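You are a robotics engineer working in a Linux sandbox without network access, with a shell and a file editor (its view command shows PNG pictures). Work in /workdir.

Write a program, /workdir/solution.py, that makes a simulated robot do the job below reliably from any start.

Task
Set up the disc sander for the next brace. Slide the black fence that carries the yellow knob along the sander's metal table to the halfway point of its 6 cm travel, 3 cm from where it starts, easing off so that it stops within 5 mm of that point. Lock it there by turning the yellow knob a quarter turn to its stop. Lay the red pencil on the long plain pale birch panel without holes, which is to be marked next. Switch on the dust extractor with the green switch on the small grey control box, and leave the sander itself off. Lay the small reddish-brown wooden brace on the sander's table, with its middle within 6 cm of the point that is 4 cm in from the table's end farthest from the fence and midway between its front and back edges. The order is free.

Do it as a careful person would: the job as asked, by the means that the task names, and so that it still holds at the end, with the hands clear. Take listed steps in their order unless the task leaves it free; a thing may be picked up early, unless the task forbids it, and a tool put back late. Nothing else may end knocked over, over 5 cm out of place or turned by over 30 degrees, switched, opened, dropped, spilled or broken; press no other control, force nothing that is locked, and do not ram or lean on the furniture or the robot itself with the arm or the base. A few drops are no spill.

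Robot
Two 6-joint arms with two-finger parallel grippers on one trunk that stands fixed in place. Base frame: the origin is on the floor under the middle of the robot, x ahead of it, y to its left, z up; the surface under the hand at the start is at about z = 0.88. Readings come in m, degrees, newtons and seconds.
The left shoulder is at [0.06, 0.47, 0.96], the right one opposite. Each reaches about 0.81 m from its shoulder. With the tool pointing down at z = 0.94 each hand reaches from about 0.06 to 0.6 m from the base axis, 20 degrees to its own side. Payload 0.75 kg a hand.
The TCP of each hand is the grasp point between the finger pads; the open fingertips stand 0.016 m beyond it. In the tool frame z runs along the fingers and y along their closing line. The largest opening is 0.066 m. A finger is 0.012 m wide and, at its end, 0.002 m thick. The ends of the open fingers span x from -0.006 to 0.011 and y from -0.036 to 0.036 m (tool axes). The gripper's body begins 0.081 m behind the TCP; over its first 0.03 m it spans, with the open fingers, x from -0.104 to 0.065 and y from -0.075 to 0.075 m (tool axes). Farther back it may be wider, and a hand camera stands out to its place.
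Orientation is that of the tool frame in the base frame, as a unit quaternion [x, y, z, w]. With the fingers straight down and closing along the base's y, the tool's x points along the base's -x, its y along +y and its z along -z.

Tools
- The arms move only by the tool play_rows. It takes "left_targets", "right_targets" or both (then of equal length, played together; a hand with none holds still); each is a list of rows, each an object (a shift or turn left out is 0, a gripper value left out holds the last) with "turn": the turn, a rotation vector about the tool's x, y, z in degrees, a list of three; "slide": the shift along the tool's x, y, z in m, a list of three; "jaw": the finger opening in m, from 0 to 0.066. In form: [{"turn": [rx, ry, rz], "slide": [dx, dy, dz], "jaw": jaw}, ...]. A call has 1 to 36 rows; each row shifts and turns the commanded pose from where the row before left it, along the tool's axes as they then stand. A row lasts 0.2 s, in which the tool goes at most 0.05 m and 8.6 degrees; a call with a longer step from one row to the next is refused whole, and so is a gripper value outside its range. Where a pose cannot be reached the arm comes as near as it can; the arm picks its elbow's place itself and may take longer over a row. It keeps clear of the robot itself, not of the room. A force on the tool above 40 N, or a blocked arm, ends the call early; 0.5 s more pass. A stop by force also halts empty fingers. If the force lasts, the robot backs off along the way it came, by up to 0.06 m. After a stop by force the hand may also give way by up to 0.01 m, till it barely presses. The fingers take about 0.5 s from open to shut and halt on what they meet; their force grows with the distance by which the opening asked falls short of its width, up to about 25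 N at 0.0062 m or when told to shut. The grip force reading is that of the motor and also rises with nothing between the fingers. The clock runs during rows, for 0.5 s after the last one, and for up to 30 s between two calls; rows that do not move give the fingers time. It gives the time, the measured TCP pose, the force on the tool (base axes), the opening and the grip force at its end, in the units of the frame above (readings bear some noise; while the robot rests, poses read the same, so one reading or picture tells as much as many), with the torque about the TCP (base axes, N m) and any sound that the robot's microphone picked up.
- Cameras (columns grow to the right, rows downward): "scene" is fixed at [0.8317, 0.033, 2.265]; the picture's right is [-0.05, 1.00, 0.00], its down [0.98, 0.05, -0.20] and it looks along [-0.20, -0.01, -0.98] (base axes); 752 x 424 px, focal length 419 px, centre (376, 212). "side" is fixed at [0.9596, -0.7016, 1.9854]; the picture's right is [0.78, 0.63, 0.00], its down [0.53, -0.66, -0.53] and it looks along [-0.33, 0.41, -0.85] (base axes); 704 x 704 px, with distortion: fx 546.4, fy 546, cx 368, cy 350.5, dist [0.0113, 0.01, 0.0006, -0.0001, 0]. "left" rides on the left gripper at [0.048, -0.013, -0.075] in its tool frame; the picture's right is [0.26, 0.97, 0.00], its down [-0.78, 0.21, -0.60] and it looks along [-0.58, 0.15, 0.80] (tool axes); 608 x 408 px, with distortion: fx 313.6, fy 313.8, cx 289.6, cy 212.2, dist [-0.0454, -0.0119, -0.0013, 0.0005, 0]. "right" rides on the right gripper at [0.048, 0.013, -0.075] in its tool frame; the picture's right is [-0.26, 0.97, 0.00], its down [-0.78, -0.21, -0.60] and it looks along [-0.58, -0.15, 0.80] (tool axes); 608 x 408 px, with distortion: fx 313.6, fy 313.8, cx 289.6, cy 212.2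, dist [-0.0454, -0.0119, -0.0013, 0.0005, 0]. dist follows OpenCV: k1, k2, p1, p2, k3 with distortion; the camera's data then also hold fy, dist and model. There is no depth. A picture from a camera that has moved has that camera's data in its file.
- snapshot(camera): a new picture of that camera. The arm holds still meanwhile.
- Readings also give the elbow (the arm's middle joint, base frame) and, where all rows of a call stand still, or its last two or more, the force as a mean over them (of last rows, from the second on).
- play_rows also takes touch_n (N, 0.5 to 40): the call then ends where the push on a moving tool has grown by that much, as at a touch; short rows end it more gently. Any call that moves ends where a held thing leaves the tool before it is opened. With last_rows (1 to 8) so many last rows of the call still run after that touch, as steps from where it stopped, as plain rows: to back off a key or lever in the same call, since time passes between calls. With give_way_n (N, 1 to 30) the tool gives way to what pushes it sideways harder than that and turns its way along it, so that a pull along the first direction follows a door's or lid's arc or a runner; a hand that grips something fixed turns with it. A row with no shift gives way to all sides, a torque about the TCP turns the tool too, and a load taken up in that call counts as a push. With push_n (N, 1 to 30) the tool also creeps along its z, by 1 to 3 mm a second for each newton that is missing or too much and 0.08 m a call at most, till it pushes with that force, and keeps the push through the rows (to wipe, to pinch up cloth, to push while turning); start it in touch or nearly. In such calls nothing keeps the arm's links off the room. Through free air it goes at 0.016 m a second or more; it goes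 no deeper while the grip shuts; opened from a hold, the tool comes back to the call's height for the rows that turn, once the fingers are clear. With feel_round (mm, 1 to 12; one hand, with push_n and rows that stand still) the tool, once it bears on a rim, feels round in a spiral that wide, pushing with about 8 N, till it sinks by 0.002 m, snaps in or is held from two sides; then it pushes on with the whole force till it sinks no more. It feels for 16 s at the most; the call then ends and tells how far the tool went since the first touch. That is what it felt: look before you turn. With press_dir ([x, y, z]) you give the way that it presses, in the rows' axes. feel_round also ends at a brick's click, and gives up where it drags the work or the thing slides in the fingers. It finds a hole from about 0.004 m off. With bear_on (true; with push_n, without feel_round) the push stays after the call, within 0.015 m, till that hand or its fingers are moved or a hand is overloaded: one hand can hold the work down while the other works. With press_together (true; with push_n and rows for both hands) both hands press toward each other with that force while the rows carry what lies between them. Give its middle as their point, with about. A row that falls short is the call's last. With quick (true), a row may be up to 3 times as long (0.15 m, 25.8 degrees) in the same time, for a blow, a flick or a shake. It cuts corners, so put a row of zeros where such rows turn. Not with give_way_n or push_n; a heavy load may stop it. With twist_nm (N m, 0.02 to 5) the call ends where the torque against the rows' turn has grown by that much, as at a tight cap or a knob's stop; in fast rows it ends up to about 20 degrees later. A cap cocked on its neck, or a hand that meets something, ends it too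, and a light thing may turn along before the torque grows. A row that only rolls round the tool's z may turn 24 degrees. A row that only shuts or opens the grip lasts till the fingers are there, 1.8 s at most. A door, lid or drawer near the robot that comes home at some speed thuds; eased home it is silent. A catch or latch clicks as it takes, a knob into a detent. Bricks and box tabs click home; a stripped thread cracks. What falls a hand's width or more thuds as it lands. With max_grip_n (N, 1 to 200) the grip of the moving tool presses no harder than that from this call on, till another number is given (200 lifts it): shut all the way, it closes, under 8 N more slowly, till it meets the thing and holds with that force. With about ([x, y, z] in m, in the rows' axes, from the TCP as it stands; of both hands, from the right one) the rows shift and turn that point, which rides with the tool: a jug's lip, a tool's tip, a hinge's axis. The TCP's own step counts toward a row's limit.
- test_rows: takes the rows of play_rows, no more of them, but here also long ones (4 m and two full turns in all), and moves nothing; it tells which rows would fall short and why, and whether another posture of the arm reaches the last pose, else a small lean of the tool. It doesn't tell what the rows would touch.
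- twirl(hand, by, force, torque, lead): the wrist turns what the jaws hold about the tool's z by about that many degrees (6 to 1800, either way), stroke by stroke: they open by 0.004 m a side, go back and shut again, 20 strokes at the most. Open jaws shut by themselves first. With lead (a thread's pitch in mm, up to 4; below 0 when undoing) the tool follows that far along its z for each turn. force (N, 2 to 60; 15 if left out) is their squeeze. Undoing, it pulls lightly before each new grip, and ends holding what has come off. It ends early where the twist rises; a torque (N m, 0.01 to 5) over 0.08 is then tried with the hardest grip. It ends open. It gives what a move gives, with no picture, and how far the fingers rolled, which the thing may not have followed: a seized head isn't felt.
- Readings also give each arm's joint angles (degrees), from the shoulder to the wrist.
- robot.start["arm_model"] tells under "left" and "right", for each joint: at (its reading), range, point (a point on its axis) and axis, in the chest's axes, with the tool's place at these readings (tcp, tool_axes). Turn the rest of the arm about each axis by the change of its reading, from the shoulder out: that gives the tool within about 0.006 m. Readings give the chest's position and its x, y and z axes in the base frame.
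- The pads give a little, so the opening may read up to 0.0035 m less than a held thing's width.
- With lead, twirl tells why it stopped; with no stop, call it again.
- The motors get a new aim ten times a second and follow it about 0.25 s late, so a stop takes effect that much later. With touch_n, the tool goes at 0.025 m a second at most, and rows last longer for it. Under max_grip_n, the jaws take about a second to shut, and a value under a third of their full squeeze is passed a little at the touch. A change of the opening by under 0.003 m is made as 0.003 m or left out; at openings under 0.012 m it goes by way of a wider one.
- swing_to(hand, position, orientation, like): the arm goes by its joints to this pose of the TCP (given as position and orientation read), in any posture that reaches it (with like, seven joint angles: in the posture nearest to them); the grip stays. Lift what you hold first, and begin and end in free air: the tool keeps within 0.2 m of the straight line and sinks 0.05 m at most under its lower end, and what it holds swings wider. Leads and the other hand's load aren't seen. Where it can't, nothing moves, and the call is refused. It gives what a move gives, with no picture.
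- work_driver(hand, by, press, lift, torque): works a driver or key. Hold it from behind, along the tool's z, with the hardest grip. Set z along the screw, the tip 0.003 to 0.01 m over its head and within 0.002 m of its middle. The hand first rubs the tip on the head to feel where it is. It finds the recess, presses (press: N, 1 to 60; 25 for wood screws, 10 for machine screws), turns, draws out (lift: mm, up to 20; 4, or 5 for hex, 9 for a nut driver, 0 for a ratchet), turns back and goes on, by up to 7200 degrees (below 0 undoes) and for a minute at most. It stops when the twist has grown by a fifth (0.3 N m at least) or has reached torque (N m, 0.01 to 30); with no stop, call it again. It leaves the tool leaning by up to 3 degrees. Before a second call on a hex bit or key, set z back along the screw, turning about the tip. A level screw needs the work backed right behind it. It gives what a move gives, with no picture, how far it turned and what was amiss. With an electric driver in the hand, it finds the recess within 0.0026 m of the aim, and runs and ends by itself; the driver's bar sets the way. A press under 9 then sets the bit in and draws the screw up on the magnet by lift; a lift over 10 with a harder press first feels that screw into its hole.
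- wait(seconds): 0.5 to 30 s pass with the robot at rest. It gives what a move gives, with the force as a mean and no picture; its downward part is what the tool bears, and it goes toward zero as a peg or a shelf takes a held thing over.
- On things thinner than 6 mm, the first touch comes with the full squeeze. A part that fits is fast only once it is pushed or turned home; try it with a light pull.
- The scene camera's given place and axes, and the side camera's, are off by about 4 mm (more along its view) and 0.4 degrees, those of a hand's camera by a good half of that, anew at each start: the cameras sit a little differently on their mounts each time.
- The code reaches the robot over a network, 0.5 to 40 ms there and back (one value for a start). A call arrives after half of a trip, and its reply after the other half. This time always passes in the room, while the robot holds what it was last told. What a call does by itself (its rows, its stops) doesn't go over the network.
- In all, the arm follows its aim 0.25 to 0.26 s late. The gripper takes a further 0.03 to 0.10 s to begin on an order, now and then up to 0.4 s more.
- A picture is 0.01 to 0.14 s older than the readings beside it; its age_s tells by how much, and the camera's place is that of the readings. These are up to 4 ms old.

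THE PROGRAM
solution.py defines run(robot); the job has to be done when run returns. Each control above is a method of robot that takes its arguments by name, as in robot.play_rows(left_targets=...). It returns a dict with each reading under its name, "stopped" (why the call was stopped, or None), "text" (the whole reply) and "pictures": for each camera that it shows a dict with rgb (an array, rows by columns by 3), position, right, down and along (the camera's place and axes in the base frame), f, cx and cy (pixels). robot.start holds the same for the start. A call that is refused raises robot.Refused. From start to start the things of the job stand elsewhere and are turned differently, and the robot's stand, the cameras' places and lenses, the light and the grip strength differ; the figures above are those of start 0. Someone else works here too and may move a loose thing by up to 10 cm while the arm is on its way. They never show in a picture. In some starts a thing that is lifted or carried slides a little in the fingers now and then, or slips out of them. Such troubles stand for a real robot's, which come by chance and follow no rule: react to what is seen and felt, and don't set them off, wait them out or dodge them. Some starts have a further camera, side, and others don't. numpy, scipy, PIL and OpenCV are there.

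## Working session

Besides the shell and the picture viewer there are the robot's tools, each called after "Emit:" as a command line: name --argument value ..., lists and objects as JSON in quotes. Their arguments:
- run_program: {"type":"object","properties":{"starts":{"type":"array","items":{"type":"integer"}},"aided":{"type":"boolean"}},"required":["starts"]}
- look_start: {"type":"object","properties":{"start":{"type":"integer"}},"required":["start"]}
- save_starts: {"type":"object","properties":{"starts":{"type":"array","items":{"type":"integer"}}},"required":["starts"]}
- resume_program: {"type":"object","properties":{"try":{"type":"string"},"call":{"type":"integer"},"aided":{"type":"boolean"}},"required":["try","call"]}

Start 0 reads:
clock: 0.0
left_position: [0.3002, 0.4701, 1.1582]
left_orientation: [-0.001, 1.0, 0.001, -0.003]
left_force: [-0.7, -0.2, -0.3]
left_wrist_torque: [-0.02, -0.04, 0.0]
left_finger_gap: 0.066
left_grip_force: 0.0
left_joint angles: [0.1, -19.3, 0.0, 90.8, -0.1, 108.9, 0.1]
left_elbow: [0.0168, 0.4701, 1.2628]
right_position: [0.301, -0.4697, 1.1582]
right_orientation: [0.001, 1.0, 0.001, -0.003]
right_force: [-0.6, 0.4, -0.2]
right_wrist_torque: [0.03, 0.02, 0.01]
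right_finger_gap: 0.066
right_grip_force: 0.0
right_joint angles: [0.0, -19.2, 0.0, 90.7, 0.1, 108.8, 0.1]
right_elbow: [0.0172, -0.47, 1.263]
chest position: [0.0, 0.0, 0.96]
chest axes: [[1.0, 0.0, 0.0], [0.0, 1.0, 0.0], [0.0, 0.0, 1.0]]
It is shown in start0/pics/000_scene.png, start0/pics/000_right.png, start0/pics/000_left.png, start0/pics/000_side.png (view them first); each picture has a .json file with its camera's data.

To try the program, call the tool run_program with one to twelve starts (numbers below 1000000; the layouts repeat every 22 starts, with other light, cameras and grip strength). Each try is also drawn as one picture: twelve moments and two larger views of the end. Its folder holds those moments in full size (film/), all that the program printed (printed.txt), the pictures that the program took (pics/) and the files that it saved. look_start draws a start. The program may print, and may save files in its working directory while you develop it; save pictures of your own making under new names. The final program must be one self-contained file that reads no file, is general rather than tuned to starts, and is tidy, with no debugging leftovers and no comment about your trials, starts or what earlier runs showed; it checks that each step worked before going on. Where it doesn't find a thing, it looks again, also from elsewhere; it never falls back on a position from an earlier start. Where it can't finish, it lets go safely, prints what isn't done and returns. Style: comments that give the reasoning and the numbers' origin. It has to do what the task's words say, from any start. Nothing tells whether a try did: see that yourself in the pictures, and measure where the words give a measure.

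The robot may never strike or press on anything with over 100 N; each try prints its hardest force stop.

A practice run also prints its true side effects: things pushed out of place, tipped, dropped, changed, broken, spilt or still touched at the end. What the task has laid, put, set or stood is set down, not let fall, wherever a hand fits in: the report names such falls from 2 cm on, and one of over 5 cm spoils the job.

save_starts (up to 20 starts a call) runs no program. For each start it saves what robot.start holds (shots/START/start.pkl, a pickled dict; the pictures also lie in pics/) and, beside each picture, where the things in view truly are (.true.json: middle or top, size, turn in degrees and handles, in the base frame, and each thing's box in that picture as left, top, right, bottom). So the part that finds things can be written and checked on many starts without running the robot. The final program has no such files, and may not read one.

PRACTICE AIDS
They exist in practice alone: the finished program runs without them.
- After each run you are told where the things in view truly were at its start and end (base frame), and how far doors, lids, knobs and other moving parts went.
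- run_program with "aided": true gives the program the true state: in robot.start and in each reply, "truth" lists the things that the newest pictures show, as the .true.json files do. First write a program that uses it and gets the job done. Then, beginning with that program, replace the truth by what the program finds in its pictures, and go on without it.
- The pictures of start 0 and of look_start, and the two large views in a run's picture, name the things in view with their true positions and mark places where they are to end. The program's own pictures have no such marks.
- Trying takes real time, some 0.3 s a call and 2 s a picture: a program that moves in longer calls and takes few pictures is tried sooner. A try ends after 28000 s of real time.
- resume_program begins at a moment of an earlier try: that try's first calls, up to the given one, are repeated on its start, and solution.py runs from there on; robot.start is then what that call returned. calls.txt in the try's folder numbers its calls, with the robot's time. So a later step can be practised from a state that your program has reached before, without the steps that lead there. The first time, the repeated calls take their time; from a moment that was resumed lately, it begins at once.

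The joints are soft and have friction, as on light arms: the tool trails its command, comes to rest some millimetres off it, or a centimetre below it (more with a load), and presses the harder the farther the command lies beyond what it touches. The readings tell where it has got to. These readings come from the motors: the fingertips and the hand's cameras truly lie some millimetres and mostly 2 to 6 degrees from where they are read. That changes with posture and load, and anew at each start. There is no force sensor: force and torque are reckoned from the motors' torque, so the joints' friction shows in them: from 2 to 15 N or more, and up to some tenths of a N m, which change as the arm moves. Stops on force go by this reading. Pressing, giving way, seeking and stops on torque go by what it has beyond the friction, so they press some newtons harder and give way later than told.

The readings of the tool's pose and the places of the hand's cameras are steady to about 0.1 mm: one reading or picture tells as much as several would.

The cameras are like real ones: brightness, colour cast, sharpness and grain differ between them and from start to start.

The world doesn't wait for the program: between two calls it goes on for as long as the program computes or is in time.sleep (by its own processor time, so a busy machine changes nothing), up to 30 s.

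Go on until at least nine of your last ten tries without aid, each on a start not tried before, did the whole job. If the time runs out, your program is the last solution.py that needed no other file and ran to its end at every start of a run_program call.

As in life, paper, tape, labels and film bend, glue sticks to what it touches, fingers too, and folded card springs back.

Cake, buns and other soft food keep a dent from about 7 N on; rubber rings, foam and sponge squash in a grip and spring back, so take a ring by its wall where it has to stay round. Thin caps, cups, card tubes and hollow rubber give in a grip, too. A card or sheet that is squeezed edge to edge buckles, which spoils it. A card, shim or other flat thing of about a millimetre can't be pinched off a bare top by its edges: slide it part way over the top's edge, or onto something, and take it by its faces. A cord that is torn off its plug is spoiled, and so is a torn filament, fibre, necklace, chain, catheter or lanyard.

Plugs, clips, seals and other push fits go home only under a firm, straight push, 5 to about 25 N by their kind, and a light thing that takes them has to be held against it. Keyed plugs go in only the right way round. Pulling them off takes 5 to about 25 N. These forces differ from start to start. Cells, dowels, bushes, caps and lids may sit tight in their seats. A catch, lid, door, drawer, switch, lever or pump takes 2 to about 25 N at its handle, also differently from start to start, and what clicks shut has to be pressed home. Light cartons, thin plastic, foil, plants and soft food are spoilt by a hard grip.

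```bash
cd /workdir; ls -laR . | head -50; cat start0/pics/*.json; nproc; free -g; python3 -c "import cv2,scipy,numpy;print(cv2.__version__,scipy.__version__,numpy.__version__)"; pip list 2>/dev/null
```

```text
.:
total 16
drwxr-xr-x  4 agent agent 4096 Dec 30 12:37 .
drwxr-xr-x 22 root  root  4096 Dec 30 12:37 ..
drwxr-xr-x  2 agent agent 4096 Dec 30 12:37 pics
drwxr-xr-x  3 agent agent 4096 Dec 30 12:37 start0

./pics:
total 8
drwxr-xr-x 2 agent agent 4096 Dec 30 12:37 .
drwxr-xr-x 4 agent agent 4096 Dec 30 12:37 ..

./start0:
total 12
drwxr-xr-x 3 agent agent 4096 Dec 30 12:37 .
drwxr-xr-x 4 agent agent 4096 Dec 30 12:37 ..
drwxr-xr-x 2 agent agent 4096 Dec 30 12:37 pics

./start0/pics:
total 1972
drwxr-xr-x 2 agent agent   4096 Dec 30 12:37 .
drwxr-xr-x 3 agent agent   4096 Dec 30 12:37 ..
-rw-r--r-- 1 agent agent    277 Jan  1  1970 000_left.json
-rw-r--r-- 1 agent agent 312651 Jan  1  1970 000_left.png
-rw-r--r-- 1 agent agent    279 Jan  1  1970 000_right.json
-rw-r--r-- 1 agent agent 351305 Jan  1  1970 000_right.png
-rw-r--r-- 1 agent agent    196 Jan  1  1970 000_scene.json
-rw-r--r-- 1 agent agent 478621 Jan  1  1970 000_scene.png
-rw-r--r-- 1 agent agent    274 Jan  1  1970 000_side.json
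-rw-r--r-- 1 agent agent 844710 Jan  1  1970 000_side.png
{"position": [0.2529, 0.4569, 1.2339], "right": [-0.2565, 0.9665, 0.0042], "down": [0.7791, 0.2043, 0.5927], "along": [0.572, 0.1553, -0.8053], "f": 313.6, "cx": 289.6, "cy": 212.2, "fy": 313.8, "dist": [-0.0454, -0.0119, -0.0013, 0.0005, 0], "model": "radial", "age_s": 0.027}{"position": [0.2539, -0.4565, 1.2336], "right": [0.2589, 0.9659, 0.0017], "down": [0.7782, -0.2097, 0.5921], "along": [0.5723, -0.152, -0.8059], "f": 313.6, "cx": 289.6, "cy": 212.2, "fy": 313.8, "dist": [-0.0454, -0.0119, -0.0013, 0.0005, 0], "model": "radial", "age_s": 0.027}{"position": [0.8317, 0.033, 2.265], "right": [-0.0547, 0.9985, 0.0], "down": [0.9789, 0.0537, -0.1971], "along": [-0.1968, -0.0108, -0.9804], "f": 419.0, "cx": 376.0, "cy": 212.0, "age_s": 0.117}{"position": [0.9596, -0.7016, 1.9854], "right": [0.7768, 0.6297, 0.0], "down": [0.5339, -0.6586, -0.5302], "along": [-0.3339, 0.4119, -0.8478], "f": 546.4, "cx": 368.0, "cy": 350.5, "fy": 546.0, "dist": [0.0113, 0.01, 0.0006, -0.0001, 0], "model": "radial", "age_s": 0.076}2
               total        used        free      shared  buff/cache   available
Mem:               3           0           3           0           0           3
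Swap:              0           0           0
4.12.0 1.16.1 2.3.5
```

View /workdir/start0/pics/000_scene.png

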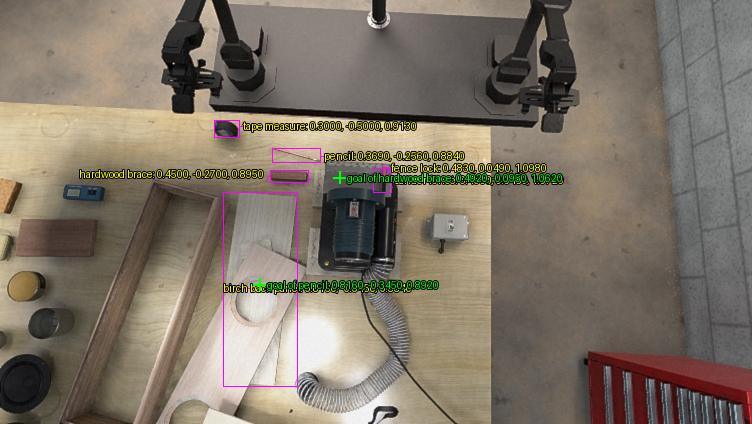

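View /workdir/start0/pics/000_side.png

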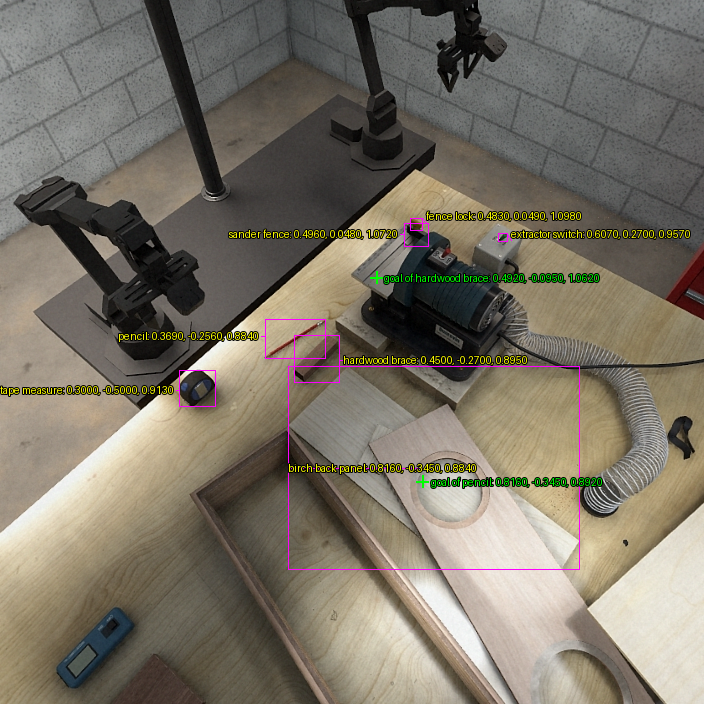

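View /workdir/start0/pics/000_right.png

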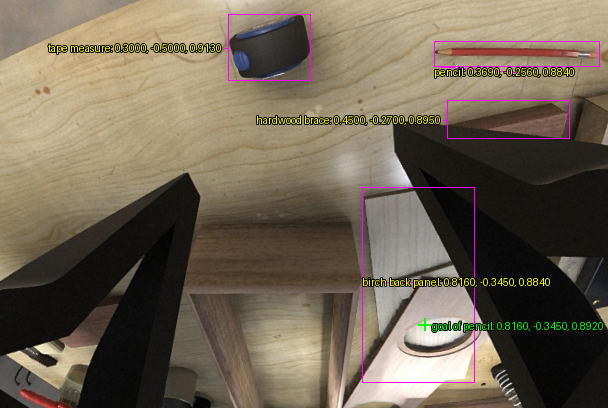

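View /workdir/start0/pics/000_left.png

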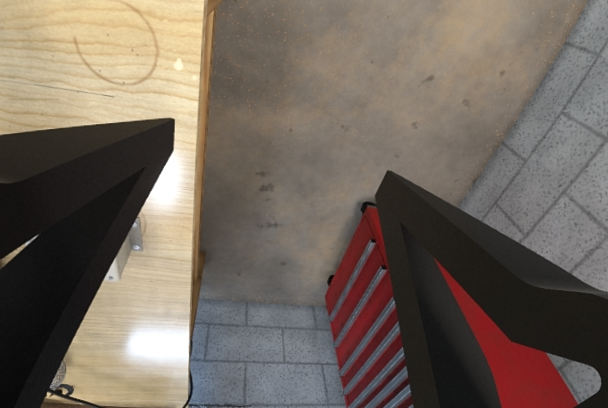

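Emit:
save_starts --starts '[0,1,2,3,4,5,6,7,8,9,10,11,12,13,14,15,16,17,18,19]'

```text
shots/0: start.pkl, pics/000_scene.true.json, pics/000_right.true.json, pics/000_left.true.json, pics/000_side.true.json
shots/1: start.pkl, pics/000_scene.true.json, pics/000_right.true.json, pics/000_left.true.json, pics/000_side.true.json
shots/2: start.pkl, pics/000_scene.true.json, pics/000_right.true.json, pics/000_left.true.json, pics/000_side.true.json
shots/3: start.pkl, pics/000_scene.true.json, pics/000_right.true.json, pics/000_left.true.json, pics/000_side.true.json
shots/4: start.pkl, pics/000_scene.true.json, pics/000_right.true.json, pics/000_left.true.json, pics/000_side.true.json
shots/5: start.pkl, pics/000_scene.true.json, pics/000_right.true.json, pics/000_left.true.json, pics/000_side.true.json
shots/6: start.pkl, pics/000_scene.true.json, pics/000_right.true.json, pics/000_left.true.json, pics/000_side.true.json
shots/7: start.pkl, pics/000_scene.true.json, pics/000_right.true.json, pics/000_left.true.json, pics/000_side.true.json
shots/8: start.pkl, pics/000_scene.true.json, pics/000_right.true.json, pics/000_left.true.json, pics/000_side.true.json
shots/9: start.pkl, pics/000_scene.true.json, pics/000_right.true.json, pics/000_left.true.json, pics/000_side.true.json
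shots/10: start.pkl, pics/000_scene.true.json, pics/000_right.true.json, pics/000_left.true.json, pics/000_side.true.json
shots/11: start.pkl, pics/000_scene.true.json, pics/000_right.true.json, pics/000_left.true.json, pics/000_side.true.json
shots/12: start.pkl, pics/000_scene.true.json, pics/000_right.true.json, pics/000_left.true.json, pics/000_side.true.json
shots/13: start.pkl, pics/000_scene.true.json, pics/000_right.true.json, pics/000_left.true.json, pics/000_side.true.json
shots/14: start.pkl, pics/000_scene.true.json, pics/000_right.true.json, pics/000_left.true.json, pics/000_side.true.json
shots/15: start.pkl, pics/000_scene.true.json, pics/000_right.true.json, pics/000_left.true.json, pics/000_side.true.json
shots/16: start.pkl, pics/000_scene.true.json, pics/000_right.true.json, pics/000_left.true.json, pics/000_side.true.json
shots/17: start.pkl, pics/000_scene.true.json, pics/000_right.true.json, pics/000_left.true.json, pics/000_side.true.json
shots/18: start.pkl, pics/000_scene.true.json, pics/000_right.true.json, pics/000_left.true.json, pics/000_side.true.json
shots/19: start.pkl, pics/000_scene.true.json, pics/000_right.true.json, pics/000_left.true.json, pics/000_side.true.json
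```

```bash
cd /workdir; ls -R shots/0; cat shots/0/pics/000_scene.true.json; echo; cat shots/0/pics/000_side.true.json; echo; python3 -c "
import pickle,pprint
s=pickle.load(open('shots/0/start.pkl','rb'))
for k,v in s.items():
    if k=='pictures':
        for c,p in v.items(): print(c,{a:(b.shape if a=='rgb' else b) for a,b in p.items()})
    else: print(k,':'); pprint.pprint(v,width=200)
"
```

```text
shots/0:
pics
start.pkl

shots/0/pics:
000_left.json
000_left.png
000_left.true.json
000_right.json
000_right.png
000_right.true.json
000_scene.json
000_scene.png
000_scene.true.json
000_side.json
000_side.png
000_side.true.json
{"time_s": 0.0, "things": [{"name": "sander fence", "centre": [0.496, 0.048, 1.072], "moves": "slides", "axis": [0.0, -1.0, 0.0], "now": 0.0, "shut_open": [0.0, 0.06], "box": [373, 168, 391, 192]}, {"name": "fence lock", "centre": [0.483, 0.049, 1.098], "handles": [[0.483, 0.049, 1.099]], "moves": "turns", "axis": [0.0, 0.0, -1.0], "pivot": [0.483, 0.049, 1.084], "now": 0.0, "shut_open": [0.0, 90.0], "box": [383, 167, 387, 178]}, {"name": "pencil", "centre": [0.369, -0.256, 0.884], "size": [0.172, 0.008, 0.008], "yaw": -103.0, "tilt": 0, "foot_top_z": [0.88, 0.888], "box": [272, 148, 320, 162]}, {"name": "birch back panel", "centre": [0.816, -0.345, 0.884], "size": [0.6, 0.196, 0.009], "yaw": -1.0, "tilt": 0, "foot_top_z": [0.88, 0.889], "box": [223, 192, 297, 386]}, {"name": "extractor switch", "centre": [0.607, 0.27, 0.957], "handles": [[0.609, 0.27, 0.962]], "moves": "turns", "axis": [0.0, -1.0, 0.0], "pivot": [0.6, 0.27, 0.94], "now": -22.0, "shut_open": [-22.0, 22.0]}, {"name": "hardwood brace", "centre": [0.45, -0.27, 0.895], "size": [0.12, 0.03, 0.03], "yaw": -90.0, "tilt": 0, "foot_top_z": [0.88, 0.91], "box": [270, 170, 308, 182]}, {"name":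 "sander table", "top": [0.493, -0.065, 1.062], "size": [0.11, 0.09], "yaw": -90.0}, {"name": "tape measure", "centre": [0.3, -0.5, 0.913], "size": [0.072, 0.032, 0.067], "yaw": -90.0, "tilt": 1, "foot_top_z": [0.88, 0.947], "box": [214, 120, 239, 137]}]}
{"time_s": 0.0, "things": [{"name": "sander fence", "centre": [0.496, 0.048, 1.072], "moves": "slides", "axis": [0.0, -1.0, 0.0], "now": 0.0, "shut_open": [0.0, 0.06], "box": [404, 223, 428, 246]}, {"name": "fence lock", "centre": [0.483, 0.049, 1.098], "handles": [[0.483, 0.049, 1.099]], "moves": "turns", "axis": [0.0, 0.0, -1.0], "pivot": [0.483, 0.049, 1.084], "now": 0.0, "shut_open": [0.0, 90.0], "box": [410, 218, 422, 230]}, {"name": "pencil", "centre": [0.369, -0.256, 0.884], "size": [0.172, 0.008, 0.008], "yaw": -103.0, "tilt": 0, "foot_top_z": [0.88, 0.888], "box": [265, 319, 325, 358]}, {"name": "birch back panel", "centre": [0.816, -0.345, 0.884], "size": [0.6, 0.196, 0.009], "yaw": -1.0, "tilt": 0, "foot_top_z": [0.88, 0.889], "box": [288, 366, 579, 569]}, {"name": "extractor switch", "centre": [0.607, 0.27, 0.957], "handles": [[0.609, 0.27, 0.962]], "moves": "turns", "axis": [0.0, -1.0, 0.0], "pivot": [0.6, 0.27, 0.94], "now": -22.0, "shut_open": [-22.0, 22.0], "box": [498, 233, 507, 241]}, {"name": "hardwood brace", "centre": [0.45, -0.27, 0.895], "size": [0.12, 0.03, 0.03], "yaw": -90.0, "tilt": 0, "foot_top_z": [0.88, 0.91], "box": [294, 335, 339, 382]}, {"name": "sander table", "top": [0.493, -0.065, 1.062], "size": [0.11, 0.09], "yaw": -90.0}, {"name": "tape measure", "centre": [0.3, -0.5, 0.913], "size": [0.072, 0.032, 0.067], "yaw": -90.0, "tilt": 1, "foot_top_z": [0.88, 0.947], "box": [179, 370, 215, 406]}]}
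stopped :
None
text :
('clock: 0.0\n'
 'left_position: [0.3002, 0.4701, 1.1582]\n'
 'left_orientation: [-0.001, 1.0, 0.001, -0.003]\n'
 'left_force: [-0.7, -0.2, -0.3]\n'
 'left_wrist_torque: [-0.02, -0.04, 0.0]\n'
 'left_finger_gap: 0.066\n'
 'left_grip_force: 0.0\n'
 'left_joint angles: [0.1, -19.3, 0.0, 90.8, -0.1, 108.9, 0.1]\n'
 'left_elbow: [0.0168, 0.4701, 1.2628]\n'
 'right_position: [0.301, -0.4697, 1.1582]\n'
 'right_orientation: [0.001, 1.0, 0.001, -0.003]\n'
 'right_force: [-0.6, 0.4, -0.2]\n'
 'right_wrist_torque: [0.03, 0.02, 0.01]\n'
 'right_finger_gap: 0.066\n'
 'right_grip_force: 0.0\n'
 'right_joint angles: [0.0, -19.2, 0.0, 90.7, 0.1, 108.8, 0.1]\n'
 'right_elbow: [0.0172, -0.47, 1.263]\n'
 'chest position: [0.0, 0.0, 0.96]\n'
 'chest axes: [[1.0, 0.0, 0.0], [0.0, 1.0, 0.0], [0.0, 0.0, 1.0]]')
clock :
0.0
left_position :
[0.3002, 0.4701, 1.1582]
left_orientation :
[-0.001, 1.0, 0.001, -0.003]
left_force :
[-0.7, -0.2, -0.3]
left_wrist_torque :
[-0.02, -0.04, 0.0]
left_finger_gap :
0.066
left_grip_force :
0.0
left_joint angles :
[0.1, -19.3, 0.0, 90.8, -0.1, 108.9, 0.1]
left_elbow :
[0.0168, 0.4701, 1.2628]
right_position :
[0.301, -0.4697, 1.1582]
right_orientation :
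[0.001, 1.0, 0.001, -0.003]
right_force :
[-0.6, 0.4, -0.2]
right_wrist_torque :
[0.03, 0.02, 0.01]
right_finger_gap :
0.066
right_grip_force :
0.0
right_joint angles :
[0.0, -19.2, 0.0, 90.7, 0.1, 108.8, 0.1]
right_elbow :
[0.0172, -0.47, 1.263]
chest position :
[0.0, 0.0, 0.96]
chest axes :
[[1.0, 0.0, 0.0], [0.0, 1.0, 0.0], [0.0, 0.0, 1.0]]
scene {'position': array([0.8317, 0.033 , 2.265 ]), 'right': array([-0.0547,  0.9985,  0.    ]), 'down': array([ 0.9789,  0.0537, -0.1971]), 'along': array([-0.1968, -0.0108, -0.9804]), 'f': 419.0, 'cx': 376.0, 'cy': 212.0, 'age_s': 0.117, 'rgb': (424, 752, 3)}
right {'position': array([ 0.2539, -0.4565,  1.2336]), 'right': array([0.2589, 0.9659, 0.0017]), 'down': array([ 0.7782, -0.2097,  0.5921]), 'along': array([ 0.5723, -0.152 , -0.8059]), 'f': 313.6, 'cx': 289.6, 'cy': 212.2, 'fy': 313.8, 'dist': array([-0.0454, -0.0119, -0.0013,  0.0005,  0.    ]), 'model': 'radial', 'age_s': 0.027, 'rgb': (408, 608, 3)}
left {'position': array([0.2529, 0.4569, 1.2339]), 'right': array([-0.2565,  0.9665,  0.0042]), 'down': array([0.7791, 0.2043, 0.5927]), 'along': array([ 0.572 ,  0.1553, -0.8053]), 'f': 313.6, 'cx': 289.6, 'cy': 212.2, 'fy': 313.8, 'dist': array([-0.0454, -0.0119, -0.0013,  0.0005,  0.    ]), 'model': 'radial', 'age_s': 0.027, 'rgb': (408, 608, 3)}
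side {'position': array([ 0.9596, -0.7016,  1.9854]), 'right': array([0.7768, 0.6297, 0.    ]), 'down': array([ 0.5339, -0.6586, -0.5302]), 'along': array([-0.3339,  0.4119, -0.8478]), 'f': 546.4, 'cx': 368.0, 'cy': 350.5, 'fy': 546.0, 'dist': array([ 0.0113,  0.01  ,  0.0006, -0.0001,  0.    ]), 'model': 'radial', 'age_s': 0.076, 'rgb': (704, 704, 3)}
arm_model :
{'left': {'at': [0.09, -19.32, 0.0, 90.82, -0.1, 108.89, 0.09],
          'axis': [[0.0, 0.0, -1.0], [0.0016, 1.0, 0.0], [0.0, 0.0, 0.0], [0.0016, 1.0, 0.0], [-0.9483, 0.0015, -0.3174], [0.001, 1.0, 0.0016], [0.0066, -0.0016, 1.0]],
          'point': [[0.06, 0.47, -0.0481], [0.06, 0.47, 0.0], [0.06, 0.47, 0.0], [0.0169, 0.4701, 0.3028], [0.2066, 0.4698, 0.3663], [0.3014, 0.4696, 0.398], [0.3007, 0.4698, 0.2933]],
          'range': [[-175.0, 175.0], [-104.0, 70.0], [0.0, 0.0], [2.0, 178.0], [-175.0, 175.0], [-105.0, 126.0], [-175.0, 175.0]],
          'slides': [False, False, False, False, False, False, False],
          'tcp': [0.3002, 0.4699, 0.1983],
          'tool_axes': [[-1.0, -0.0014, 0.0058], [-0.0014, 1.0, 0.0016], [-0.0058, 0.0016, -1.0]]},
 'right': {'at': [0.0, -19.22, 0.0, 90.72, 0.1, 108.83, 0.12],
           'axis': [[0.0, 0.0, 1.0], [0.0001, 1.0, 0.0], [0.0, 0.0, 0.0], [0.0001, 1.0, 0.0], [0.9483, 0.0, 0.3173], [-0.0005, 1.0, 0.0017], [-0.0058, 0.0017, -1.0]],
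           'point': [[0.06, -0.47, -0.0481], [0.06, -0.47, 0.0], [0.06, -0.47, 0.0], [0.0175, -0.47, 0.3029], [0.2071, -0.47, 0.3663], [0.302, -0.47, 0.3981], [0.3014, -0.4698, 0.2933]],
           'range': [[-175.0, 175.0], [-104.0, 70.0], [0.0, 0.0], [2.0, 178.0], [-175.0, 175.0], [-105.0, 126.0], [-175.0, 175.0]],
           'slides': [False, False, False, False, False, False, False],
           'tcp': [0.3009, -0.4697, 0.1983],
           'tool_axes': [[-1.0, 0.0024, 0.005], [0.0024, 1.0, 0.0017], [-0.005, 0.0017, -1.0]]}}
```

Emit:
save_starts --starts '[20,21,22,23,24,25,26,27,28,29,30,31,32,33,34,35,36,37,38,39]'

```text
shots/20: start.pkl, pics/000_scene.true.json, pics/000_right.true.json, pics/000_left.true.json, pics/000_side.true.json
shots/21: start.pkl, pics/000_scene.true.json, pics/000_right.true.json, pics/000_left.true.json, pics/000_side.true.json
shots/22: start.pkl, pics/000_scene.true.json, pics/000_right.true.json, pics/000_left.true.json, pics/000_side.true.json
shots/23: start.pkl, pics/000_scene.true.json, pics/000_right.true.json, pics/000_left.true.json, pics/000_side.true.json
shots/24: start.pkl, pics/000_scene.true.json, pics/000_right.true.json, pics/000_left.true.json, pics/000_side.true.json
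shots/25: start.pkl, pics/000_scene.true.json, pics/000_right.true.json, pics/000_left.true.json, pics/000_side.true.json
shots/26: start.pkl, pics/000_scene.true.json, pics/000_right.true.json, pics/000_left.true.json, pics/000_side.true.json
shots/27: start.pkl, pics/000_scene.true.json, pics/000_right.true.json, pics/000_left.true.json, pics/000_side.true.json
shots/28: start.pkl, pics/000_scene.true.json, pics/000_right.true.json, pics/000_left.true.json, pics/000_side.true.json
shots/29: start.pkl, pics/000_scene.true.json, pics/000_right.true.json, pics/000_left.true.json, pics/000_side.true.json
shots/30: start.pkl, pics/000_scene.true.json, pics/000_right.true.json, pics/000_left.true.json, pics/000_side.true.json
shots/31: start.pkl, pics/000_scene.true.json, pics/000_right.true.json, pics/000_left.true.json, pics/000_side.true.json
shots/32: start.pkl, pics/000_scene.true.json, pics/000_right.true.json, pics/000_left.true.json, pics/000_side.true.json
shots/33: start.pkl, pics/000_scene.true.json, pics/000_right.true.json, pics/000_left.true.json, pics/000_side.true.json
shots/34: start.pkl, pics/000_scene.true.json, pics/000_right.true.json, pics/000_left.true.json, pics/000_side.true.json
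shots/35: start.pkl, pics/000_scene.true.json, pics/000_right.true.json, pics/000_left.true.json, pics/000_side.true.json
shots/36: start.pkl, pics/000_scene.true.json, pics/000_right.true.json, pics/000_left.true.json, pics/000_side.true.json
shots/37: start.pkl, pics/000_scene.true.json, pics/000_right.true.json, pics/000_left.true.json, pics/000_side.true.json
shots/38: start.pkl, pics/000_scene.true.json, pics/000_right.true.json, pics/000_left.true.json, pics/000_side.true.json
shots/39: start.pkl, pics/000_scene.true.json, pics/000_right.true.json, pics/000_left.true.json, pics/000_side.true.json
```

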